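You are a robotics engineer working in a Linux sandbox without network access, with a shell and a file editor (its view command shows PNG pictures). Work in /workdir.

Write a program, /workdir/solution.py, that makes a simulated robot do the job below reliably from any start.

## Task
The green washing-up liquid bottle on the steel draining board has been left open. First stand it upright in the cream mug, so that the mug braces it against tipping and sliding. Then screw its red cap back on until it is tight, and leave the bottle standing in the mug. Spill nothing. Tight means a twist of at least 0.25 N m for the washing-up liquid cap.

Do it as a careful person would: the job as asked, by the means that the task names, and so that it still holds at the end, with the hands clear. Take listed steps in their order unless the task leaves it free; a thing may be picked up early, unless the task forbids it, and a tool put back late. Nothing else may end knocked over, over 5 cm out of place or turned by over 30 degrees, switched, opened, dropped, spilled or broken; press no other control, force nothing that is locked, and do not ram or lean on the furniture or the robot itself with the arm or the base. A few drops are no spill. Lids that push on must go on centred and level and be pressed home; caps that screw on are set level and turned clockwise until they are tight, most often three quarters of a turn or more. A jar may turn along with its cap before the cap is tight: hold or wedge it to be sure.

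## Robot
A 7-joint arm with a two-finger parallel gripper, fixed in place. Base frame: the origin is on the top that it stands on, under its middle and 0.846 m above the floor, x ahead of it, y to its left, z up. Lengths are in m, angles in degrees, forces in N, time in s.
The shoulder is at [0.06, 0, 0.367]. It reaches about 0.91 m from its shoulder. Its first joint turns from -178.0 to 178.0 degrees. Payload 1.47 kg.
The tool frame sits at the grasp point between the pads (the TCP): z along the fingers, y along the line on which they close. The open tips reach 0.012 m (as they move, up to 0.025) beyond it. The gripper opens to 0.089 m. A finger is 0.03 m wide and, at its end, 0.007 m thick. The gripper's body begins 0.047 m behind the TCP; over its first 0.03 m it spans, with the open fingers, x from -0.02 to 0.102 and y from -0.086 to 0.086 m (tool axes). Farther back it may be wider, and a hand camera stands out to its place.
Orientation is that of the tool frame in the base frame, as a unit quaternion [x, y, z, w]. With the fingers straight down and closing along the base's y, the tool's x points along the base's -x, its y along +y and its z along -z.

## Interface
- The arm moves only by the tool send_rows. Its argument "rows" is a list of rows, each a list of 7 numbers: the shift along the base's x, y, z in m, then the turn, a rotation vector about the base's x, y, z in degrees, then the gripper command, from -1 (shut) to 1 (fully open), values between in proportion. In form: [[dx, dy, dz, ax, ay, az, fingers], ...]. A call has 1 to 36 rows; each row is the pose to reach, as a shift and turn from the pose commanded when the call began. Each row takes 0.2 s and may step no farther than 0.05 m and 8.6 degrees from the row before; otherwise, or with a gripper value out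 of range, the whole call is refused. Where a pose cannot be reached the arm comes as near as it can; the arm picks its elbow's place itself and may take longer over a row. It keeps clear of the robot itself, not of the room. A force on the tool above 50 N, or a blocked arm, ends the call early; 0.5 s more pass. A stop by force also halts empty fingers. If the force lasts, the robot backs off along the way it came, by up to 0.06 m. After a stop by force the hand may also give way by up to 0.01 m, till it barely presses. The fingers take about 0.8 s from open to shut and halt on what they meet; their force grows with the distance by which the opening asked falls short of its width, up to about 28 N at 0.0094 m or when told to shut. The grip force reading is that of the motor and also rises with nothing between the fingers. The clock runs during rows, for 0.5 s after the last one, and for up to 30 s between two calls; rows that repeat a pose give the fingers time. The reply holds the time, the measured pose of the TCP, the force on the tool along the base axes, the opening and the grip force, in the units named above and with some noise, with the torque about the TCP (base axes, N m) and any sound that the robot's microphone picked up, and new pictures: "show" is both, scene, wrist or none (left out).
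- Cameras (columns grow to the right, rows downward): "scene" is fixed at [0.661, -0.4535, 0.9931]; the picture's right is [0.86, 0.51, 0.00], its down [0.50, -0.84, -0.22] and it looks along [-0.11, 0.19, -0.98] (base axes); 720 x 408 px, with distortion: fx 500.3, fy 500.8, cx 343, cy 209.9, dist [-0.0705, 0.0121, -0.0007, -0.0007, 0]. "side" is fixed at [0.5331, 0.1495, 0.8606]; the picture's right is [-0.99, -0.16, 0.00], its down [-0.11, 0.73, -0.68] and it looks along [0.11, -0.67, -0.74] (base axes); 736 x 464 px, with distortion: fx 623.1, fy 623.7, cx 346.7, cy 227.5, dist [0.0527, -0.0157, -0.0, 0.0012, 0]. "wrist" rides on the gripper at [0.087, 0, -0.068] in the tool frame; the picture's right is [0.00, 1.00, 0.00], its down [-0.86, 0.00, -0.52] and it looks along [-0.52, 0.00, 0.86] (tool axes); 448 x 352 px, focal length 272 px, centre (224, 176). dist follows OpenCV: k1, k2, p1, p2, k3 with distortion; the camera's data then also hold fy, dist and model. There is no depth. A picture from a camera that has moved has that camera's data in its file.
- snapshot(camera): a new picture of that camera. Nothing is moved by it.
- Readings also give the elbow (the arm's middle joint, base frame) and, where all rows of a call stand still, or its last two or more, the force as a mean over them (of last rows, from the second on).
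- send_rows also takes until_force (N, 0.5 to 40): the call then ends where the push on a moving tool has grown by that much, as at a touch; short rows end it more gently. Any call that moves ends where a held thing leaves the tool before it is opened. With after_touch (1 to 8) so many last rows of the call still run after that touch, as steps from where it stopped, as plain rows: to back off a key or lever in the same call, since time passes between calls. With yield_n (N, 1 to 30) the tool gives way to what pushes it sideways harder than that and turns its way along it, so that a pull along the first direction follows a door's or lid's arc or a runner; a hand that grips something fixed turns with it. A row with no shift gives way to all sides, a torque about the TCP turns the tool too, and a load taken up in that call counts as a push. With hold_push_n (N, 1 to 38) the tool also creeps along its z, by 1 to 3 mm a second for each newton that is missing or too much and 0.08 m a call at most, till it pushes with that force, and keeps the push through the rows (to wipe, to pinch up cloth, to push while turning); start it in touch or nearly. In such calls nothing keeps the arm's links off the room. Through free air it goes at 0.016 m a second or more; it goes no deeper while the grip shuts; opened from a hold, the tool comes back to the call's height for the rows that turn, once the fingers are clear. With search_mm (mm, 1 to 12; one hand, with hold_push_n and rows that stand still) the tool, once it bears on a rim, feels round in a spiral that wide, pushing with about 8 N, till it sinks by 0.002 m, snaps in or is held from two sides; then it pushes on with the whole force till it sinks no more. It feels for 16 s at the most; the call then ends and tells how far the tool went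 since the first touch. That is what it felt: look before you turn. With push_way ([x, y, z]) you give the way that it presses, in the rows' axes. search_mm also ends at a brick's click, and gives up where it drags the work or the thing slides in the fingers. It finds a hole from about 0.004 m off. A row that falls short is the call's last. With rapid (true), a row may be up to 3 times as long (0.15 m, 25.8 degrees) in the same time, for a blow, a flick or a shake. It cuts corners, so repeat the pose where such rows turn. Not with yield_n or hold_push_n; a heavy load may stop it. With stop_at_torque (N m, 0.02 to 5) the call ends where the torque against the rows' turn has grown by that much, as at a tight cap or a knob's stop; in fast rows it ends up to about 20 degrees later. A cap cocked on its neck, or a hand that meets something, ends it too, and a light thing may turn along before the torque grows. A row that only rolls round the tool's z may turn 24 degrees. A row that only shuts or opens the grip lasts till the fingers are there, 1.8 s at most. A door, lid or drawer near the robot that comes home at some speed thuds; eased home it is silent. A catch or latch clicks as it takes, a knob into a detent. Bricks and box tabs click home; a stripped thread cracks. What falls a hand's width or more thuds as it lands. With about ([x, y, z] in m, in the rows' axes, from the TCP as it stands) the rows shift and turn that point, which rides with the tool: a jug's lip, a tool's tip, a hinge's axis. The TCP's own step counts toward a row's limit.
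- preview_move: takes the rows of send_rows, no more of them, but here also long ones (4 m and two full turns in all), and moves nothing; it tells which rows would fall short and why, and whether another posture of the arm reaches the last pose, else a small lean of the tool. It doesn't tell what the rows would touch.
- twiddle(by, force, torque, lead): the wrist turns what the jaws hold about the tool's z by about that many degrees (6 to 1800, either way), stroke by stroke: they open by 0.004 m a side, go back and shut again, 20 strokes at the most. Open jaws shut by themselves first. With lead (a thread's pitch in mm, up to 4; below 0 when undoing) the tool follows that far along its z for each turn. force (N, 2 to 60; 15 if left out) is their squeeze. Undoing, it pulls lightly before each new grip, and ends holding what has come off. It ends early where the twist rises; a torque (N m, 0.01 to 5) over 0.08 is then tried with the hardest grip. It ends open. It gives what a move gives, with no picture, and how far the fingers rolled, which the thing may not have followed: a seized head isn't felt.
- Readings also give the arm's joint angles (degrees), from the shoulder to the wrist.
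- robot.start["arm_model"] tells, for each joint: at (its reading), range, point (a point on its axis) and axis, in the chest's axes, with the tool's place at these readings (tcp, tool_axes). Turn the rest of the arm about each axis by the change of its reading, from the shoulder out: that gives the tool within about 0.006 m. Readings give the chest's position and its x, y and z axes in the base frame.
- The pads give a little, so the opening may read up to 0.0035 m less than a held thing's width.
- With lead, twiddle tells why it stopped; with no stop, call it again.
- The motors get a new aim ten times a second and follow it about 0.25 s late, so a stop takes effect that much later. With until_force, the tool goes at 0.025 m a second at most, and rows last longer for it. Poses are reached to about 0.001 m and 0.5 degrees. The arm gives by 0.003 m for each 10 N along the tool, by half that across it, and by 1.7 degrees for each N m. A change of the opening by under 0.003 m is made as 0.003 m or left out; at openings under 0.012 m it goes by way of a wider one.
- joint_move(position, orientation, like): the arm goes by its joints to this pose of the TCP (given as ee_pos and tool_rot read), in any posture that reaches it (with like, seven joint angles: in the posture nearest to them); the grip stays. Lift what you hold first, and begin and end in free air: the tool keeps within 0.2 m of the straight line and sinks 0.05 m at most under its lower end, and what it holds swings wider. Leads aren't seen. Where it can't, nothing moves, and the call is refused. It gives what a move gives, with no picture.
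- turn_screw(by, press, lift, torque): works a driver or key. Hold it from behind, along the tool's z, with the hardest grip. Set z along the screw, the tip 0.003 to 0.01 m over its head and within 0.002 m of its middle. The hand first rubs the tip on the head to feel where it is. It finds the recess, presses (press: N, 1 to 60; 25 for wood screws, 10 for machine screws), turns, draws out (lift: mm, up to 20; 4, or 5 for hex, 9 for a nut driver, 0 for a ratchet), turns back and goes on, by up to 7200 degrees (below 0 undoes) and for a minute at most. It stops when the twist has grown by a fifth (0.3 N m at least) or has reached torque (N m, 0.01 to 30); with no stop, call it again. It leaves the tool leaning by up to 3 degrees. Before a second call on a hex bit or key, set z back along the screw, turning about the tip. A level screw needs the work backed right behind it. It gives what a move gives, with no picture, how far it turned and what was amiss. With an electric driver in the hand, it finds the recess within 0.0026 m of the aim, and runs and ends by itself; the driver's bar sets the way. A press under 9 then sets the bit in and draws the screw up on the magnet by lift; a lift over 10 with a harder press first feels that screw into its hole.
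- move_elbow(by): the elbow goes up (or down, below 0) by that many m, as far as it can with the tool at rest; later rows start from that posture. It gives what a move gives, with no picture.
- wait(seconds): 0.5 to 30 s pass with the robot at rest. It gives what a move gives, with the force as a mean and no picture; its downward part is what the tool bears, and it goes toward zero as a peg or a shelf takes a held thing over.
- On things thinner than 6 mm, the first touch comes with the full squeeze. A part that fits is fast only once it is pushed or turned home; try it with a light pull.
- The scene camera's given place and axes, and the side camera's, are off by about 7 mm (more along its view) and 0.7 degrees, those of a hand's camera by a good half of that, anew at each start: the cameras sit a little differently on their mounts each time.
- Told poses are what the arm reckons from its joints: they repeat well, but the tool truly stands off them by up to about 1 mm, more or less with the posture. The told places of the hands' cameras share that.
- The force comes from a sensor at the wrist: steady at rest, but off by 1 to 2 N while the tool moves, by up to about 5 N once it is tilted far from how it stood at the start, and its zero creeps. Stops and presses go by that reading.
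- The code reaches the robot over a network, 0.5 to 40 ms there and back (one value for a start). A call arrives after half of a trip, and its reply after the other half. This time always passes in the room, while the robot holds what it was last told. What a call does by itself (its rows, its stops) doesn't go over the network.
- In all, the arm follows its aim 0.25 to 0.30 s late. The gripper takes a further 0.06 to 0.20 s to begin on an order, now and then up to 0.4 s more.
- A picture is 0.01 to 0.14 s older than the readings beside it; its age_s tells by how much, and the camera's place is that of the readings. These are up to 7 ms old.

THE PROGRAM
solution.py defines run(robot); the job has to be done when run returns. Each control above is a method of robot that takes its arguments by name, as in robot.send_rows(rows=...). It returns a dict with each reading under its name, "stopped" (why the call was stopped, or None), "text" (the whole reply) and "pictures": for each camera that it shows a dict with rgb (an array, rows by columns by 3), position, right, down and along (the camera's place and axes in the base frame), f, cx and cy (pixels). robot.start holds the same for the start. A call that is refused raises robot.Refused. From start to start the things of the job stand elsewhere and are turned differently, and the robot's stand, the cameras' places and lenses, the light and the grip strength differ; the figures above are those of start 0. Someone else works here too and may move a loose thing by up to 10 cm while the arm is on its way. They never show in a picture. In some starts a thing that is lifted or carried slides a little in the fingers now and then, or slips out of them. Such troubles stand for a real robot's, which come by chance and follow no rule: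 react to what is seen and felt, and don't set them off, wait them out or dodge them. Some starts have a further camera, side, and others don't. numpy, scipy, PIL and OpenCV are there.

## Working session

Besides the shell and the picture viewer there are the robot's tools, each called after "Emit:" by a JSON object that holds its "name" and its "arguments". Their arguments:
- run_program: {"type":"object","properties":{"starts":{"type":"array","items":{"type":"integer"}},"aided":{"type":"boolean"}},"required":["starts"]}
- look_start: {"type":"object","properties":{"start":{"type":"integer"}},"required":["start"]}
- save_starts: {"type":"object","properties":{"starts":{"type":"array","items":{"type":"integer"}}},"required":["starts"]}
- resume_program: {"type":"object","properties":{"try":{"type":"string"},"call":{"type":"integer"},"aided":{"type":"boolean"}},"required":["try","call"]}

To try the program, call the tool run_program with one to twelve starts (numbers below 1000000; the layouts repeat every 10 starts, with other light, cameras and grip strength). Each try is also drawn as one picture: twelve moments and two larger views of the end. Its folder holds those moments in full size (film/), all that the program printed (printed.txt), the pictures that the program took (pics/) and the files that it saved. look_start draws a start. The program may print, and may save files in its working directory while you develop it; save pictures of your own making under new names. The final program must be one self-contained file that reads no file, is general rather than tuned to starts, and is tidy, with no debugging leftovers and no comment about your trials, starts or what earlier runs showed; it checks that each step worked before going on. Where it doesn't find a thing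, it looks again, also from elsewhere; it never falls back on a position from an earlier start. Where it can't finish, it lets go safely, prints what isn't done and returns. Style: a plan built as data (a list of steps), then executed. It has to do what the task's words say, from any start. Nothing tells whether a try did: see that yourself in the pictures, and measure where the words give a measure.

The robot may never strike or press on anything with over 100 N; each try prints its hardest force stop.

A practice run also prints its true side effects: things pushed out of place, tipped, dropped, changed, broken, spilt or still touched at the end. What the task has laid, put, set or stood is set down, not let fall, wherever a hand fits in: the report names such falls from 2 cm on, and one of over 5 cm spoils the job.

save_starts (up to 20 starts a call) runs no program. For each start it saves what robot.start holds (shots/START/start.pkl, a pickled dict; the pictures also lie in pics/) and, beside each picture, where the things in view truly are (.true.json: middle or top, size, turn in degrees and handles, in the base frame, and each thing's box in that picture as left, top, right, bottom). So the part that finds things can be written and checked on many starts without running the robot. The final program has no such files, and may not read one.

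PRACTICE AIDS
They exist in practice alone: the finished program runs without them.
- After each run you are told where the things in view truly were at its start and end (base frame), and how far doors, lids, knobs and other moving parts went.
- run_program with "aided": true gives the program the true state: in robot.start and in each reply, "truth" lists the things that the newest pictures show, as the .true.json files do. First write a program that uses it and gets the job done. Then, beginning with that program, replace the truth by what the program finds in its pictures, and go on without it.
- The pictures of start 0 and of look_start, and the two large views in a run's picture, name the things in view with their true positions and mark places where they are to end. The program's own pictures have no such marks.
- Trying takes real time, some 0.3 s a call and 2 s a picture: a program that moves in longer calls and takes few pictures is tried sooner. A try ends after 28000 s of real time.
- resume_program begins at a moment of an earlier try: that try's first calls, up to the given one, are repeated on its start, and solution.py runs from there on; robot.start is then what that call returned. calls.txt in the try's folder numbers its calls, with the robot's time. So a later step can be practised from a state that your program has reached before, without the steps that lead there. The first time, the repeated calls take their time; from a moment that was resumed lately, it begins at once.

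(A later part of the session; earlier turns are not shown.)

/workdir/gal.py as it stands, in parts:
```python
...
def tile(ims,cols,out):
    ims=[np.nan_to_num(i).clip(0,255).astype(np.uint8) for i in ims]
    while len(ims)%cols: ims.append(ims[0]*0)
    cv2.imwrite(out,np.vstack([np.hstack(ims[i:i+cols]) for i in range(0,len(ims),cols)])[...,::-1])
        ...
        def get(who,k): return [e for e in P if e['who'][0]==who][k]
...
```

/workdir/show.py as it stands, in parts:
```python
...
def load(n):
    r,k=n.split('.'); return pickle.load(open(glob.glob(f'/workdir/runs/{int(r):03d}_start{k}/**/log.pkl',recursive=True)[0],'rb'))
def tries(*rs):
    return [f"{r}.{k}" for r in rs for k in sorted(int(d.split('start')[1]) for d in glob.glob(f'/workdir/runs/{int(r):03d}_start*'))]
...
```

View /workdir/v/m.png

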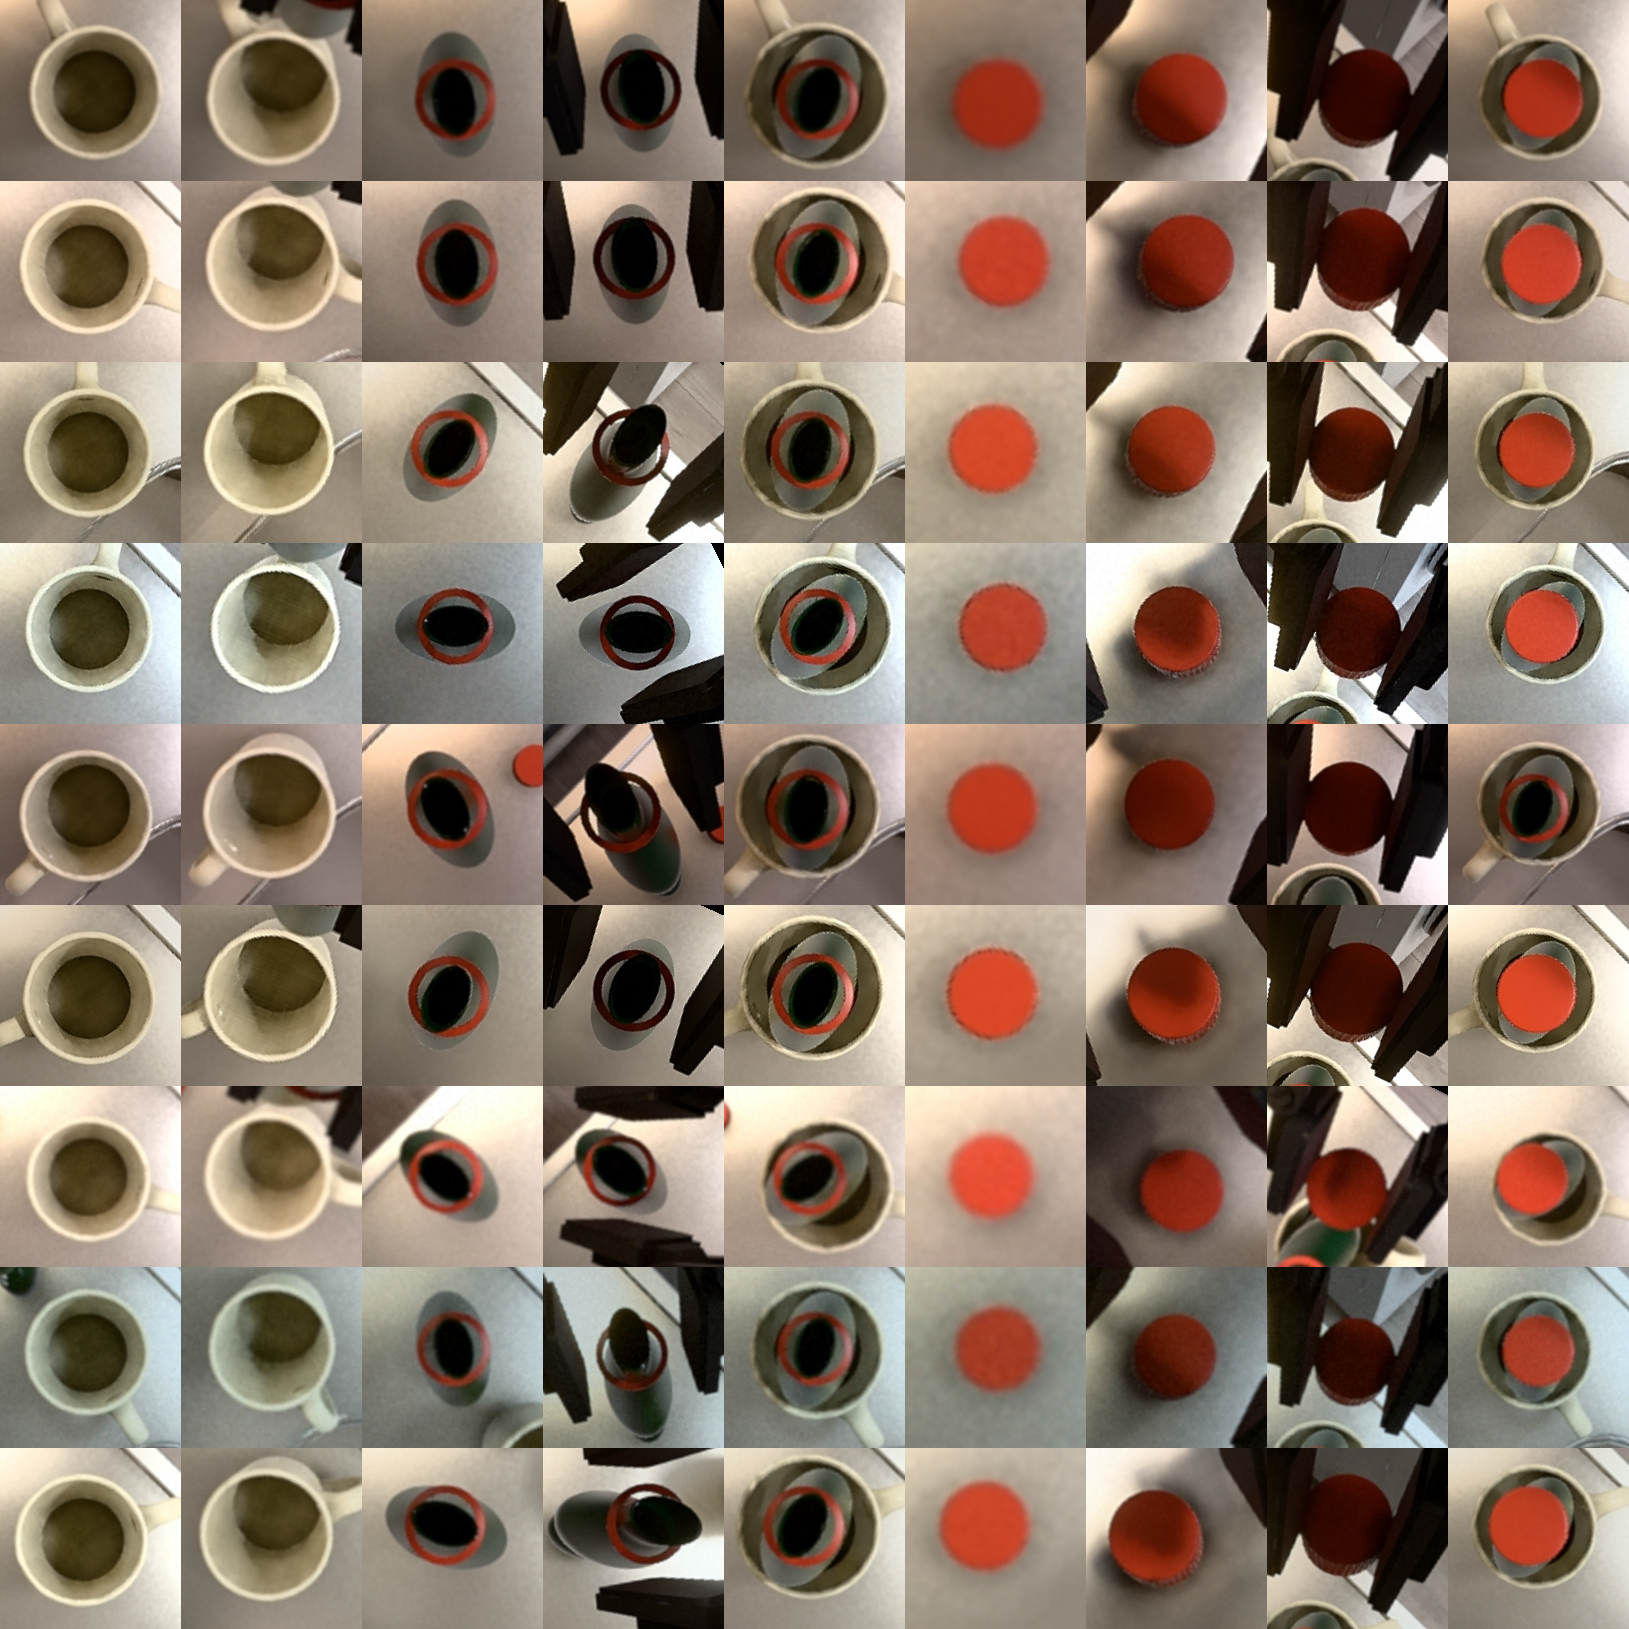

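```bash
cd /workdir && ls && ls src runs | head -100 && cat src/head.py src/view.py src/aided_eyes.py
```

```text
cam.py
det.py
devlib.py
e1.py
e10.py
e11.py
e12.py
e13.py
e14.py
e15.py
e16.py
e17.py
e18.py
e19.py
e2.py
e20.py
e21.py
e22.py
e23.py
e24.py
e25.py
e26.py
e3.py
e4.py
e5.py
e6.py
e7.py
e8.py
e9.py
gal.py
kin.py
last.sh
mont.py
pics
runs
shots
show.py
solution.py
src
start0
summ.py
v
runs:
002_start0
003_start0
004_start0
005_start0
006_start0
007_start0
008_start0
009_start0
010_start0
011_start0
012_start0
013_start0
014_start0
015_start0
016_start0
017_start0
018_start0
019_start0
020_start0
021_start0
022_start0
023_start0
024_start0
025_start0
026_start0
027_start0
028_start0
029_start0
030_start0
031_start5
032_start0
032_start1
032_start2
032_start3
032_start4
032_start5
032_start6
032_start7
032_start8
032_start9

src:
aided_eyes.py
arm.py
dbg.py
head.py
job.py
view.py
"""Stand the washing-up liquid bottle in the mug and screw its cap on tight."""
from collections import Counter, namedtuple

import cv2
import numpy as np
from scipy import ndimage
from scipy.optimize import least_squares
from scipy.spatial.transform import Rotation

# The room and the things (m, base frame).
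BOARD = 0.052
SHELF_WAY, SHELF_EDGE = np.array([0.707, -0.707]), 0.898
MUG_INNER, MUG_OUTER, MUG_HANDLE = 0.0355, 0.039, 0.078
MUG_FLOOR, MUG_RIM = BOARD + 0.007, BOARD + 0.095
CAP_RADIUS, CAP_HEIGHT = 0.015, 0.016
COLLAR_RADIUS = 0.015
BELLY_AXES = (0.031, 0.019)
FOOT_END = 0.022

# Heights on the bottle, above its foot.
BELLY, COLLAR, NECK_GRIP, THREAD, MOUTH, CAP_TOP = 0.108, 0.164, 0.163, 0.1735, 0.183, 0.186

# The robot. Points on the hand are given in the tool frame.
SHOULDER = np.array([0.06, 0.0, 0.367])
CORNER = np.array([-0.0145, 0.0, 0.0255])
EDGE = np.array([0.0, -0.0045, 0.0255])
LENS = np.array([0.087, 0.0, -0.068])
FULLY_OPEN = 0.089
TRAVEL = MUG_FLOOR + CAP_TOP + 0.02
UP = np.array([0.0, 0.0, 1.0])

TIGHT = 0.30


class Failed(Exception):
    """A step's check has shown that it did not work."""


def level(azimuth):
    return np.array([np.cos(np.radians(azimuth)), np.sin(np.radians(azimuth)), 0.0])


def about(axis, degrees):
    return Rotation.from_rotvec(np.asarray(axis) / np.linalg.norm(axis) * degrees, degrees=True)


def at_height(place, z):
    return np.array([place[0], place[1], z])


def apart(a, b):
    return float(np.hypot(a[0] - b[0], a[1] - b[1]))


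def bearing(place):
    """Azimuth of a place as seen from the shoulder."""
    return np.degrees(np.arctan2(place[1] - SHOULDER[1], place[0] - SHOULDER[0]))


def axis_gap(a, b):
    """Smallest turn that takes the undirected axis b to a."""
    return (a - b + 90) % 180 - 90


def attitude(azimuth, tilt):
    """Fingers down and leaning out along the azimuth, the hand camera on top."""
    return about(UP, azimuth) * about([0, 1, 0], -tilt) * about([1, 0, 0], 180)


def reachable(point, rot, at=CORNER):
    """Whether the wrist stays within the stretch of the upper arm and forearm."""
    x, y, z = rot.inv().apply(SHOULDER - point) + at
    return np.hypot(np.hypot(x, y) - 0.076, z + 0.246) < 0.625


def clear_of_shelf(point, margin):
    """The nearest point that lies at least the margin in front of the shelf."""
    excess = max(0.0, point[:2] @ SHELF_WAY - SHELF_EDGE + margin)
    return point - excess * at_height(SHELF_WAY, 0)


class View:
    """A picture together with its camera's geometry."""

    def __init__(self, picture, shift=0.0):
        self.rgb = np.asarray(picture["rgb"], np.float32)
        self.position = np.array(picture["position"], float) + shift
        self.axes = np.array([picture["right"], picture["down"], picture["along"]], float)
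        self.focal = picture["f"], picture.get("fy", picture["f"])
        self.centre = picture["cx"], picture["cy"]
        self.distortion = picture.get("dist", (0, 0, 0, 0, 0))

    def colours(self, x, y, z):
        """Colours of the points with these coordinates; NaN for those outside the picture."""
        local = (np.stack(np.broadcast_arrays(x, y, z), -1) - self.position) @ self.axes.T
        depth = np.maximum(local[..., 2], 1e-3)
        a, b = local[..., 0] / depth, local[..., 1] / depth
        k1, k2, p1, p2, k3 = self.distortion
        r2 = np.minimum(a * a + b * b, 1.5)
        radial = 1 + r2 * (k1 + r2 * (k2 + r2 * k3))
        u = (a * radial + 2 * p1 * a * b + p2 * (r2 + 2 * a * a)) * self.focal[0] + self.centre[0]
        v = (b * radial + 2 * p2 * a * b + p1 * (r2 + 2 * b * b)) * self.focal[1] + self.centre[1]
        return np.stack([ndimage.map_coordinates(self.rgb[..., channel], [v, u], order=1, cval=np.nan)
                         for channel in range(3)], -1)

    def plan(self, middle, half, z, pitch):
        """The picture laid out on the level plane at z, and the offsets of its cells from the middle."""
        offsets = pitch * np.arange(-round(half / pitch), round(half / pitch) + 1)
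        return self.colours(middle[0] + offsets[:, None], middle[1] + offsets[None, :], z), offsets


class Eyes:
    def __init__(s,robot): s.r=robot
    def wrist(s,reply): return None
    def xy(s,n): x=s.r.truth[n]; return np.array(x.get('centre',x.get('top'))[:2])
    def survey(s,p): return s.mug(p,0),s.bottle(p,0,0)[0],s.cap(p,0)
    def mug(s,p,near): return s.xy('china mug')
    def cap(s,p,near): return s.xy('washing-up liquid cap')
    def bottle(s,p,near,z): return s.xy('washing-up liquid bottle'),s.r.truth['washing-up liquid bottle']['yaw']
```

```bash
cd /workdir && cat src/arm.py src/job.py src/dbg.py
```

```text
class Arm:
    """Moves a chosen point of the hand and keeps track of the commanded pose."""

    def __init__(self, robot):
        self.robot = robot
        self.reply = robot.start
        self.opening = FULLY_OPEN
        self.position, self.rot = self.measured(np.zeros(3))

    def measured(self, at=CORNER):
        rot = Rotation.from_quat(self.reply["tool_rot"])
        return np.array(self.reply["ee_pos"]) + rot.apply(at), rot

    def point(self, at=CORNER):
        return self.position + self.rot.apply(at)

    def force(self):
        return np.array(self.reply.get("mean force", self.reply["ft_force"]))

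    def holds(self, narrowest, widest):
        return self.opening == 0 and narrowest < self.reply["width"] < widest

    def follow(self, poses, at=CORNER, hold=0, **options):
        """One call through (point, rotation) poses; returns why it stopped, if it did."""
        rows = []
        for point, rot in poses + poses[-1:] * hold:
            shift = point - rot.apply(at) - self.position
            turn = (rot * self.rot.inv()).as_rotvec(degrees=True)
            rows.append([*shift.tolist(), *turn.tolist(), 2 * self.opening / FULLY_OPEN - 1])
        self.reply = self.robot.send_rows(rows=rows, **options)
        if self.reply["stopped"]:
            self.position, self.rot = self.measured(np.zeros(3))
        else:
            self.position, self.rot = point - rot.apply(at), rot
        return self.reply["stopped"]

    def move(self, point, rot=None, at=CORNER, step=0.03, turn=7.0, **options):
        """Straight move in rows of about the given step (m) and turn (degrees)."""
        start = self.point(at)
        swing = np.zeros(3) if rot is None else (rot * self.rot.inv()).as_rotvec(degrees=True)
        needed = max(np.linalg.norm(point - start) / step, np.linalg.norm(swing) / turn)
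        count = int(np.clip(np.ceil(needed), 1, 33))
        poses = [(start + share * (point - start), Rotation.from_rotvec(share * swing, degrees=True) * self.rot)
                 for share in np.arange(1, count + 1) / count]
        return self.follow(poses, at, **options)

    def rise_to(self, z, **options):
        return self.move(at_height(self.point(), z), **options)

    def feel_down(self, z, at=CORNER, force=3.0, step=0.002):
        """Lower towards a height until something is touched; returns whether it was."""
        return bool(self.move(at_height(self.point(at), z), at=at, step=step, until_force=force))

    def grip(self, opening, **options):
        self.opening = opening
        self.move(self.point(), hold=2, **options)

    def unwind(self, azimuth):
        """Take up a posture with the hand camera outward and the wrist mid-range."""
        place = SHOULDER + 0.45 * level(azimuth) + 0.01 * UP
        self.move(place, at=np.zeros(3))
        rot = attitude(azimuth, 20)
        self.reply = self.robot.joint_move(position=place.tolist(), orientation=rot.as_quat().tolist(),
                                           like=[float(azimuth), 0, 0, 120, 0, 40, 0])
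        self.position, self.rot = self.measured(np.zeros(3)) if self.reply["stopped"] else (place, rot)


class Press:
    """Bears down with a point of the hand, making up for how the arm gives under the load."""

    STIFFNESS = 1000.0
    OUTWARD_GIVE = 0.27

    def __init__(self, arm, at):
        """To be made with the hand at rest in free air, where the wrist sensor is zeroed."""
        self.arm, self.at = arm, at
        self.zero = arm.rot.inv().apply([arm.force(), arm.reply["wrist_torque"]])
        self.begin()

    def begin(self):
        self.point, self.rot = self.arm.point(self.at), self.arm.rot
        self.lead, self.lean = np.zeros(3), Rotation.identity()

    def load(self):
        """Force, and torque about the pressing point."""
        force, torque = [self.arm.force(), self.arm.reply["wrist_torque"]] - self.rot.apply(self.zero)
        return force, torque - np.cross(self.rot.apply(self.at), force)

    def pose(self):
        return self.point + self.lead, self.lean * self.rot

    def add_push(self, newtons):
        way = -UP - self.OUTWARD_GIVE * level(bearing(self.point))
        self.lead = self.lead + way * newtons / self.STIFFNESS

    def trim(self, push, gain=0.7, give=0.0):
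        """Correct the command by what the last reading lacked in place, attitude and push.

        With give, the hand also yields by that share to what pushes it sideways.
        """
        (point, rot), force = self.arm.measured(self.at), self.load()[0]
        self.lead = self.lead + at_height(gain * (self.point - point) + give * force / self.STIFFNESS, 0)
        self.lean = Rotation.from_rotvec(gain * (self.rot * rot.inv()).as_rotvec()) * self.lean
        self.add_push(push - force[2])

    def go(self, hold=2, **options):
        return self.arm.move(*self.pose(), at=self.at, step=0.004, hold=hold, **options)

    def relax(self):
        self.lead, self.lean = np.zeros(3), Rotation.identity()
        self.go(hold=1)


def hand_outline():
    """Points on the half-open fingers, the gripper's body and the camera (tool frame)."""
    boxes = [((-0.016, 0.016), 0.035, (-0.01, 0.026)), ((-0.02, 0.02), 0.07, (-0.075, -0.01)),
             ((-0.042, 0.042), 0.06, (-0.28, -0.075)), ((0.04, 0.125), 0.025, (-0.12, -0.055))]
    return np.array([(x, y, z) for xs, half, zs in boxes for x in np.linspace(*xs, 4)
                     for y in np.linspace(-half, half, 7) for z in np.linspace(*zs, 7)])


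def choose_attitude(point, tilts, posts, along=None):
    """Azimuth and tilt for a grip: in reach, clear of (place, radius, top) posts, near an axis."""
    outline, best = hand_outline() - CORNER, None
    for tilt in tilts:
        for swing in range(-75, 76, 5):
            azimuth = bearing(point) + swing
            rot = attitude(azimuth, tilt)
            if not (reachable(point, rot) and reachable(at_height(point, TRAVEL), rot)):
                continue
            hand = point + rot.apply(outline)
            cost = 0.1 * abs(swing) + 0.5 * tilts.index(tilt) * 15
            if along is not None:
                cost += 0.5 * abs(axis_gap(along, azimuth))
            for place, radius, top in posts:
                gaps = np.maximum(np.linalg.norm(hand[:, :2] - place, axis=1) - radius, hand[:, 2] - top)
                cost += 4000 * max(0.0, 0.02 - gaps.min())
            if best is None or cost < best[0]:
                best = cost, azimuth, tilt
    if best is None:
        raise Failed("it is out of reach")
    return best[1:]


class Job:
    """The steps of the job, and what is known so far about the things."""

    STROKE = 84.0
    NECK_WIDTHS = (0.010, 0.028)
    CAP_WIDTHS = (0.026, 0.033)

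    def __init__(self, robot):
        self.robot, self.arm, self.eyes = robot, Arm(robot), Eyes(robot)
        self.mug = self.bottle = self.cap = self.heading = None
        self.cap_tilt = self.cap_hold = self.press = None

    def work_tilt(self):
        """The least tilt at which a whole stroke over the mug is in reach."""
        for tilt in (30, 38, 45, 52):
            if reachable(at_height(self.mug, MUG_FLOOR + THREAD), attitude(bearing(self.mug) + self.STROKE / 2, tilt)):
                return tilt
        return 60

    def view(self, place, swing=0.0, tilt=30, short=0.0, height=TRAVEL, step=0.03):
        """Bring the hand camera over a place, as far as reach and shelf allow, and take a picture."""
        rot, outward = attitude(bearing(place) + swing, tilt), level(bearing(place))
        lens = at_height(place, height + rot.apply(LENS - CORNER)[2]) - short * outward
        lens = clear_of_shelf(lens, 0.06)
        while not reachable(lens, rot, LENS):
            lens = lens - 0.01 * outward
        if self.arm.point()[2] < height - 0.005:
            self.arm.rise_to(height, step=0.02)
        self.arm.move(lens, rot, LENS, step=step, hold=1, show="wrist")
        return self.eyes.wrist(self.arm.reply)

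    def survey(self):
        self.arm.unwind(-25)
        self.mug, self.bottle, self.cap = self.eyes.survey(self.view(np.array([0.62, -0.3]), height=0.33))

    def calibrate(self):
        for swing, short, height in ((55, 0, TRAVEL), (0, 0.06, TRAVEL + 0.05), (-55, 0, TRAVEL)):
            self.mug = self.eyes.mug(self.view(self.mug, swing, short=short, height=height), self.mug)

    def pick_bottle(self):
        arm = self.arm
        for _ in range(3):
            before = self.bottle
            self.bottle, self.heading = self.eyes.bottle(self.view(self.bottle), self.bottle, BOARD)
            if apart(before, self.bottle) < 0.02:
                break
        grip = at_height(self.bottle, BOARD + NECK_GRIP)
        tilts = [tilt for tilt in (30, 45, 60) if reachable(at_height(self.mug, grip[2]), attitude(bearing(self.mug), tilt))]
        azimuth, self.bottle_tilt = choose_attitude(grip, tilts, [], self.heading)
        arm.opening = 0.055
        arm.move(clear_of_shelf(at_height(grip, TRAVEL - 0.015), 0.06), attitude(azimuth, self.bottle_tilt))
        arm.opening = 0.04
        arm.move(grip, step=0.012, hold=1, show="wrist")
        if apart(self.eyes.bottle(self.eyes.wrist(arm.reply), self.bottle, BOARD)[0], grip) > 0.006:
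            raise Failed("the bottle is not between the fingers")
        empty = arm.force()[2]
        arm.grip(0)
        arm.rise_to(grip[2] + 0.025, step=0.008, hold=2, show="wrist")
        if not arm.holds(*self.NECK_WIDTHS):
            raise Failed("the bottle is not in the hand")
        arm.move(clear_of_shelf(arm.point(), 0.11), step=0.015)

    def place_bottle(self):
        arm = self.arm
        carry = MUG_RIM + NECK_GRIP + 0.025
        picture = self.view(self.mug, tilt=self.bottle_tilt, short=0.085, height=carry, step=0.02)
        self.mug = self.eyes.mug(picture, self.mug)
        arm.move(at_height(self.mug, carry), step=0.02, hold=1, show="wrist")
        if not arm.holds(*self.NECK_WIDTHS):
            raise Failed("the bottle has left the hand")
        arm.feel_down(MUG_FLOOR + NECK_GRIP - 0.008, step=0.005)
        if abs(arm.point()[2] - MUG_FLOOR - NECK_GRIP) > 0.015:
            raise Failed("the bottle did not reach the mug's floor")
        arm.grip(0.05)
        arm.opening = FULLY_OPEN
        self.look_in_mug()

    def look_in_mug(self):
        picture = self.view(self.mug)
        self.mug = self.eyes.mug(picture, self.mug)
        self.bottle, self.heading = self.eyes.bottle(picture, self.mug, MUG_FLOOR)

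    def pick_cap(self):
        arm = self.arm
        self.cap = self.eyes.cap(self.view(self.cap), self.cap)
        posts = [(self.mug, MUG_OUTER, MUG_RIM), (self.mug, MUG_HANDLE - 0.015, MUG_RIM - 0.01),
                 (self.bottle, BELLY_AXES[0], MUG_FLOOR + MOUTH)]
        tilts = [tilt for tilt in (30, 38, 45, 52, 60) if tilt >= self.work_tilt()]
        azimuth, self.cap_tilt = choose_attitude(at_height(self.cap, BOARD + 0.003), tilts, posts)
        arm.opening = 0.05
        arm.move(at_height(self.cap, TRAVEL), attitude(azimuth, self.cap_tilt))
        arm.rise_to(BOARD + 0.035, hold=1, show="wrist")
        self.cap = self.eyes.cap(self.eyes.wrist(arm.reply), self.cap)
        if apart(self.cap, arm.point()) > 0.01:
            raise Failed("the cap is not under the hand")
        arm.move(at_height(self.cap, BOARD + 0.003), step=0.008, hold=1, show="wrist")
        arm.grip(0)
        arm.rise_to(TRAVEL, step=0.02, hold=1, show="wrist")
        if not arm.holds(*self.CAP_WIDTHS):
            raise Failed("the cap is not in the hand")

    def set_cap(self):
        arm = self.arm
        picture = self.view(self.bottle, tilt=self.cap_tilt, short=0.003 * (self.cap_tilt - 28))
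        self.bottle = self.eyes.bottle(picture, self.bottle, MUG_FLOOR)[0]
        rot = attitude(bearing(self.bottle) + self.STROKE / 2, self.cap_tilt)
        self.cap_hold = CORNER + rot.inv().apply(-0.003 * UP)
        arm.move(at_height(self.bottle, TRAVEL - 0.005), rot, self.cap_hold, step=0.015)
        arm.move(at_height(self.bottle, MUG_FLOOR + MOUTH + 0.004), rot, self.cap_hold, step=0.008, hold=2, show="wrist")
        if not arm.holds(*self.CAP_WIDTHS):
            raise Failed("the cap has left the hand")
        self.press = Press(arm, self.cap_hold)
        arm.feel_down(MUG_FLOOR + THREAD - 0.008, self.cap_hold, step=0.001)
        if arm.point(self.cap_hold)[2] > MUG_FLOOR + THREAD + 0.015:
            raise Failed("the cap did not go over the neck")

    def grip_cap(self, azimuth):
        """Take hold of the cap where it sits on the bottle; returns the place of the grip."""
        arm, grip = self.arm, at_height(self.bottle, MUG_FLOOR + CAP_TOP - 0.012)
        arm.opening = 0.046
        arm.move(at_height(grip, TRAVEL), attitude(azimuth, self.work_tilt()))
        arm.move(grip, step=0.01, hold=2)
        self.press = Press(arm, CORNER)
        arm.grip(0)
        return grip

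    def screw_cap(self):
        arm = self.arm
        for stroke in range(8):
            press = self.press
            press.begin()
            press.trim(14, gain=0)
            press.go()
            for _ in range(2):
                press.trim(14, give=0.7)
                press.rot = about(UP, -self.STROKE / 2) * press.rot
                press.go()
            press.point[2] = arm.measured(press.at)[0][2] + 0.0005
            press.relax()
            arm.grip(0.046)
            arm.opening = FULLY_OPEN
            before = self.heading
            self.look_in_mug()
            if axis_gap(before - self.STROKE / 2, self.heading) > 0:
                return
            self.grip_cap(bearing(self.bottle) + self.STROKE / 2)
        raise Failed("the cap did not seat")

    def line_up(self):
        arm, tilt = self.arm, self.work_tilt()
        for _ in range(3):
            self.look_in_mug()
            wanted = bearing(self.mug) + 35
            goal = self.mug - 0.001 * level(wanted)[:2]
            turn = axis_gap(wanted, self.heading)
            if abs(turn) < 8 and apart(goal, self.bottle) < 0.002:
                return
            grip = self.grip_cap(bearing(self.mug) - turn / 2)
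            arm.rise_to(grip[2] + 0.004, hold=2)
            arm.move(at_height(goal, grip[2] + 0.004), attitude(bearing(self.mug) + turn / 2, tilt), step=0.004, hold=1)
            arm.feel_down(grip[2] - 0.004, force=2, step=0.001)
            arm.grip(0.046)
            arm.opening = FULLY_OPEN
        raise Failed("the bottle does not stand as it should")

    def tighten(self):
        arm = self.arm
        azimuth = bearing(self.mug) + axis_gap(self.heading, bearing(self.mug))
        inward = -level(azimuth)
        heel = at_height(self.bottle, MUG_FLOOR) + FOOT_END * inward
        rot = attitude(azimuth, self.work_tilt()) * about([0, 0, 1], -90)
        arm.opening = 0
        arm.move(at_height(self.bottle, TRAVEL + 0.005), rot, EDGE, turn=8)
        arm.move(at_height(self.bottle, MUG_FLOOR + CAP_TOP + 0.006), rot, EDGE, step=0.01, hold=2)
        press = Press(arm, EDGE)
        if not arm.feel_down(MUG_FLOOR + CAP_TOP - 0.008, EDGE, force=2, step=0.001):
            raise Failed("the cap is not under the fingertips")
        press.point[2] = arm.point(EDGE)[2]
        press.trim(10, gain=0)
        press.go()
        press.trim(15)
        press.point += 0.012 * inward
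        axis = CAP_TOP * UP + 0.012 * inward
        press.go()
        for push in (26, 28):
            press.trim(push)
            press.go()
        for turn in [14] + [4] * 10:
            press.trim(28)
            swing = about(UP, -turn)
            press.point, press.rot, axis = heel + swing.apply(press.point - heel), swing * press.rot, swing.apply(axis)
            press.go()
            if press.load()[1][2] > 0.05:
                break
        press.trim(28)
        poses = []
        for more in (5, 4, 0):
            press.add_push(more)
            poses.append(press.pose())
        for turn in (20, 20, 0):
            press.rot = about(axis, -turn) * press.rot
            poses.append(press.pose())
        for more in (-5, -5):
            press.add_push(more)
            poses.append(press.pose())
        stopped = arm.follow(poses, EDGE, rapid=True, stop_at_torque=float(TIGHT), show="wrist")
        print("burst", (stopped or "")[:40])
        if not stopped:
            press.relax()
        arm.move(arm.point(EDGE) - at_height(axis, 0), at=EDGE, step=0.003)
        arm.move(at_height(arm.point(EDGE), TRAVEL + 0.005), at=EDGE, step=0.004, show="wrist")

    def withdraw(self):
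        self.look_in_mug()
        self.arm.opening = FULLY_OPEN
        self.view(self.mug, short=0.15, height=TRAVEL + 0.05)


Step = namedtuple("Step", "aim action resume_at")

PLAN = [
    Step("find the bottle, the mug and the cap", Job.survey, Job.survey),
    Step("calibrate the hand camera on the mug's rim", Job.calibrate, Job.calibrate),
    Step("pick up the bottle", Job.pick_bottle, Job.pick_bottle),
    Step("stand the bottle in the mug", Job.place_bottle, Job.pick_bottle),
    Step("pick up the cap", Job.pick_cap, Job.pick_cap),
    Step("set the cap on the neck", Job.set_cap, Job.pick_cap),
    Step("screw the cap down", Job.screw_cap, Job.pick_cap),
    Step("line the bottle up in the mug", Job.line_up, Job.line_up),
    Step("tighten the cap", Job.tighten, Job.line_up),
    Step("take the hand away", Job.withdraw, Job.withdraw),
]


def run(robot):
    job = Job(robot)
    for step in PLAN:
        for attempt in range(2):
            try:
                step.action(job)
                break
            except Failed as reason:
                print("FAILED", step.aim, reason)
                if step.action != step.resume_at or attempt:
                    return
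                job.arm.grip(0.05)


import pickle, sys, traceback
class Spy:
    def __init__(s,robot):
        s.r=robot; s.start=robot.start; s.Refused=robot.Refused; s.truth={}; s.log=[]; s.note('start',robot.start,{})
    def note(s,name,o,k):
        t=o.get('truth') or []; t=t['things'] if isinstance(t,dict) else t
        now={x['name']:x for x in t}; s.truth.update(now)
        who=[f.name for f in traceback.extract_stack() if hasattr(Job,f.name) and f.name!='__init__']
        s.log.append(dict(name=name,who=who,o={a:b for a,b in o.items() if a not in('truth','arm_model')},truth=now,k={a:b for a,b in k.items() if a!='rows'}))
    def __getattr__(s,name):
        def f(**k):
            o=getattr(s.r,name)(**k); s.note(name,o,k); return o
        return f
_run=run
def run(robot):
    spy=Spy(robot)
    try: _run(spy)
    finally: pickle.dump(spy.log,open('log.pkl','wb'))
```

```bash
cd /workdir && cat summ.py show.py det.py gal.py cam.py kin.py last.sh
```

```text
from show import *
def wrap(a,m=360): return (a+m/2)%m-m/2
BN,MN,CN='washing-up liquid bottle','china mug','washing-up liquid cap'
def pos(x): return np.array(x.get('centre',x.get('top')))
def summ(n):
    L=load(n); last={}; ev=[]; turned=None; prev=None; rel={}; m0=None; marks={}
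    for i,e in enumerate(L):
        o=e['o']; t=e['truth']; who=(e['who'] or [''])[0]
        if 'ee_pos' not in o: continue
        R=Rot.from_quat(o['tool_rot']); p=np.array(o['ee_pos']); held=o['grip_force']>8 and o['width']>0.005
        for k,nm in (('B',BN),('M',MN),('C',CN)):
            if nm not in t: continue
            x=pos(t[nm]); near=np.linalg.norm(x-p)<(0.13 if k=='B' else 0.05) and k!='M' and (k=='C')==(o['width']>0.027 or 'cap' in who)
            if held and near and who in('pick_bottle','place_bottle','pick_cap','set_cap'):
                r=R.inv().apply(x-p)
                if k in rel and np.linalg.norm(r-rel[k])>0.0025: ev.append(f"{i}:{k} slid {np.round(R.apply(r-rel[k])*1000).astype(int).tolist()} t{t[nm].get('tilt',0)}")
                rel[k]=r
            elif k in rel:
                del rel[k]
                if o['width']<0.01: ev.append(f"{i}:{k} DROPPED from z{last[k][2]:.3f} to {np.round(x*1000).astype(int).tolist()} t{t[nm].get('tilt',0)}")
            elif k in last and np.linalg.norm(x-last[k])>0.018: ev.append(f"{i}:{who[:8]} {k} moved {np.round((x-last[k])*1000).astype(int).tolist()} t{t[nm].get('tilt',0)}")
            last[k]=x
        if 'mug' in t or MN in t:
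            y=(t.get(MN) or t['mug'])['yaw']; m0=y if m0 is None else m0; dm=wrap(y-m0)
        if BN in t and CN in t:
            cb=t[CN]['yaw']-t[BN]['yaw']
            if who=='set_cap': turned=0
            elif turned is not None and prev is not None: turned-=wrap(cb-prev); marks[who[:5]]=turned
            prev=cb
        if BN in t: bt=t[BN].get('tilt')
        if 'out of reach' in o['text']: ev.append(f'{i}:OOR')
    name=n
    print(name,'calls',len(L),'turned',marks.get('screw'),marks.get('tight'),'mugturn',dm,'btilt',bt,'off',np.round((last['B']-last['M'])*1000).astype(int).tolist()[:2],'; '.join(ev))
if __name__=='__main__':
    for n in tries(*sys.argv[1:]): summ(n)
import pickle,sys,glob,numpy as np
from scipy.spatial.transform import Rotation as Rot
def load(n):
    r,k=n.split('.'); return pickle.load(open(glob.glob(f'/workdir/runs/{int(r):03d}_start{k}/**/log.pkl',recursive=True)[0],'rb'))
def tries(*rs):
    return [f"{r}.{k}" for r in rs for k in sorted(int(d.split('start')[1]) for d in glob.glob(f'/workdir/runs/{int(r):03d}_start*'))]
def tt(t):
    out=[]
    for k,n in (('B','washing-up liquid bottle'),('M','china mug'),('C','washing-up liquid cap')):
        x=t.get(n)
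        if x: out.append('%s %s %s%s'%(k,','.join(str(round(v*1000)) for v in x.get('centre',x.get('top'))),round(x.get('yaw',0)),' t%s'%x['tilt'] if x.get('tilt') else ''))
    return ' | '.join(out)
if __name__=='__main__':
    L=load(sys.argv[1]); lo,hi=(int(sys.argv[2]),int(sys.argv[3])) if len(sys.argv)>2 else (0,999)
    for i,e in enumerate(L):
        o=e['o']
        if not lo<=i<=hi or 'ee_pos' not in o: continue
        c=np.array(o['ee_pos'])+Rot.from_quat(o['tool_rot']).apply([-0.0145,0,0.0255])
        print(i,'%.0f'%o['t'],(e['who'] or [''])[0][:8],','.join('%.0f'%v for v in c*1000),'F%.1f'%o['ft_force'][2],'w%.1f'%(o['width']*1000),'*' if o.get('pictures') else '',tt(e['truth']),(o['stopped'] or '')[15:50],'OOR' if 'out of reach' in o['text'] else '')
from show import *
L=load(sys.argv[1]); key=sys.argv[2]; lo,hi=(int(sys.argv[3]),int(sys.argv[4])) if len(sys.argv)>3 else (0,999)
for i,e in enumerate(L):
    o=e['o']
    if 'ee_pos' in o and (e['who'] or [''])[0].startswith(key) and lo<=i<=hi:
        R=Rot.from_quat(o['tool_rot']); z=R.apply([0,0,1])
        print(i,'az%.0f ti%.0f'%(np.degrees(np.arctan2(z[1],z[0])),np.degrees(np.arccos(-z[2]))),'q',*[round(v) for v in o['joint angles']],'F',*o['ft_force'],'T',*o['wrist_torque'],tt(e['truth']),(o['stopped'] or '')[8:40],[l[:200] for l in o['text'].split('\n') if 'reach' in l] or '')
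from summ import *
import cv2
exec(open('src/head.py').read()+open('src/view.py').read())
def tile(ims,cols,out):
    ims=[np.nan_to_num(i).clip(0,255).astype(np.uint8) for i in ims]
    while len(ims)%cols: ims.append(ims[0]*0)
    cv2.imwrite(out,np.vstack([np.hstack(ims[i:i+cols]) for i in range(0,len(ims),cols)])[...,::-1])
if __name__=='__main__':
    rows=[]
    for n in tries(32):
        if n=='32.4': continue
        P=[e for e in load(n)[1:] if e['o'].get('pictures')]
        def get(who,k): return [e for e in P if e['who'][0]==who][k]
        for who,k,nm,dz,half in (('calibrate',0,MN,0.088,0.055),('place_bottle',0,MN,0.088,0.055),('pick_bottle',0,BN,0.073,0.035),('pick_bottle',1,BN,0.073,0.035),('place_bottle',-1,BN,0.073,0.035),('pick_cap',0,CN,0.008,0.03),('pick_cap',1,CN,0.008,0.03),('set_cap',0,CN,0.008,0.03),('screw_cap',0,BN,0.097,0.035)):
            e=get(who,k); x=pos(e['truth'][nm]); rows.append(View(e['o']['pictures']['wrist']).plan(x,half,x[2]+dz,half/90)[0])
    tile(rows,9,'v/m.png')
import numpy as np, cv2, pickle
def ray(p,uv):
    K=np.array([[p['f'],0,p['cx']],[0,p.get('fy',p['f']),p['cy']],[0,0,1.]])
    x=cv2.undistortPoints(np.array(uv,float).reshape(-1,1,2),K,np.array(p.get('dist',np.zeros(5)),float)).reshape(-1,2)
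    return x[:,:1]*np.array(p['right'])+x[:,1:]*np.array(p['down'])+np.array(p['along'])
def tri(obs):
    A=np.zeros((3,3));b=np.zeros(3)
    for p,uv in obs:
        r=ray(p,uv)[0];r/=np.linalg.norm(r);P=np.eye(3)-np.outer(r,r);A+=P;b+=P@np.array(p['position'])
    return np.linalg.solve(A,b)
def onz(p,uv,z):
    r=ray(p,uv);o=np.array(p['position']);return o+r*((z-o[2])/r[:,2:])
def S(s): return pickle.load(open(f'/workdir/shots/{s}/start.pkl','rb'))['pictures']
import numpy as np, pickle
from scipy.spatial.transform import Rotation as Rot
from scipy.optimize import least_squares
d=pickle.load(open('/workdir/shots/0/start.pkl','rb')); M=d['arm_model']; CH=np.array(d['chest position'])
def fk(q):
    R=np.eye(3); t=np.zeros(3); pts=[]
    for i in range(7):
        a=np.array(M['axis'][i]);a/=np.linalg.norm(a); p=np.array(M['point'][i])
        pts.append(R@p+t+CH)
        Ri=Rot.from_rotvec(a*np.radians(q[i]-M['at'][i])).as_matrix()
        t=t+R@(p-Ri@p); R=R@Ri
    return R@np.array(M['tcp'])+t+CH, R@np.array(M['tool_axes']).T, pts
def ik(p,R,q0):
    lo,hi=np.array(M['range']).T
    def res(q):
        a,b,_=fk(q); return np.r_[(a-p)*1000,np.degrees(Rot.from_matrix(b@R.T).as_rotvec())*3,(q-q0)*0.002]
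    s=least_squares(res,np.clip(q0,lo+1,hi-1),bounds=(lo,hi),max_nfev=60)
    return s.x,np.linalg.norm(s.fun[:6])
def tool(az,tilt):
    return (Rot.from_euler('z',az,degrees=True)*Rot.from_euler('y',-tilt,degrees=True)).as_matrix()@np.diag([1.,-1,-1])
if __name__=='__main__':
    for r in [0.62,0.68,0.72,0.76,0.79,0.82,0.85,0.88]:
        for tilt in [0,20,30,45,60]:
            out=[]
            for daz in [0,30,45,60,90]:
                q,e=ik(np.array([0.06+r,0,0.235]),tool(daz,tilt),np.array([0,30,0,100,0,30,0.]))
                out.append('  x ' if e>1 else '%4d'%q[3])
                if daz==0: q0=q
            print(r,tilt,out,np.round(q0))
d=$(ls -d /workdir/runs/* | sort -V | tail -1); echo $d; head -${1:-60} $d/printed.txt | cut -c1-220; tail -1 $d/calls.txt
```

```bash
cd /workdir && cat > g2.py <<'E'
from gal import *
ims=[]
for n in tries(32):
    P=[e for e in load(n)[1:] if e['o'].get('pictures')]
    ims.append(P[0]['o']['pictures']['wrist']['rgb'])
    if n=='32.0': print([(e['who'][0]) for e in P]); print({k:v for k,v in P[0]['o']['pictures']['wrist'].items() if k!='rgb'}); print(P[0]['truth'])
tile(ims[:9],3,'v/a.png')
E
python3 g2.py; nproc; python3 -c "import cv2,scipy;print(cv2.__version__,scipy.__version__)"
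```

```text
['survey', 'calibrate', 'calibrate', 'calibrate', 'pick_bottle', 'pick_bottle', 'pick_bottle', 'place_bottle', 'place_bottle', 'place_bottle', 'pick_cap', 'pick_cap', 'pick_cap', 'pick_cap', 'set_cap', 'set_cap', 'screw_cap', 'screw_cap', 'screw_cap', 'screw_cap', 'line_up', 'line_up', 'tighten', 'tighten', 'withdraw', 'withdraw']
{'position': array([ 0.6179, -0.2995,  0.4612]), 'right': array([-0.4693, -0.883 , -0.0034]), 'down': array([-0.8829,  0.4691,  0.0209]), 'along': array([-0.0169,  0.0128, -0.9998]), 'f': 271.8, 'cx': 224.0, 'cy': 176.0, 'age_s': 0.032}
{'washing-up liquid bottle': {'name': 'washing-up liquid bottle', 'centre': [0.733, -0.46, 0.143], 'size': [0.062, 0.038, 0.183], 'yaw': -173.0, 'tilt': 0, 'foot_top_z': [0.052, 0.235]}, 'china mug': {'name': 'china mug', 'top': [0.7, -0.247, 0.059], 'size': [0.051, 0.051], 'yaw': -152.0}, 'mug': {'name': 'mug', 'centre': [0.684, -0.256, 0.099], 'size': [0.116, 0.078, 0.095], 'yaw': -152.0, 'tilt': 0, 'foot_top_z': [0.052, 0.147], 'handles': [[0.637, -0.281, 0.107]]}, 'washing-up liquid cap': {'name': 'washing-up liquid cap', 'centre': [0.594, -0.368, 0.06], 'size': [0.03, 0.03, 0.016], 'yaw': 135.0, 'tilt': 0, 'foot_top_z': [0.052, 0.068]}}
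2
4.12.0 1.16.1
```

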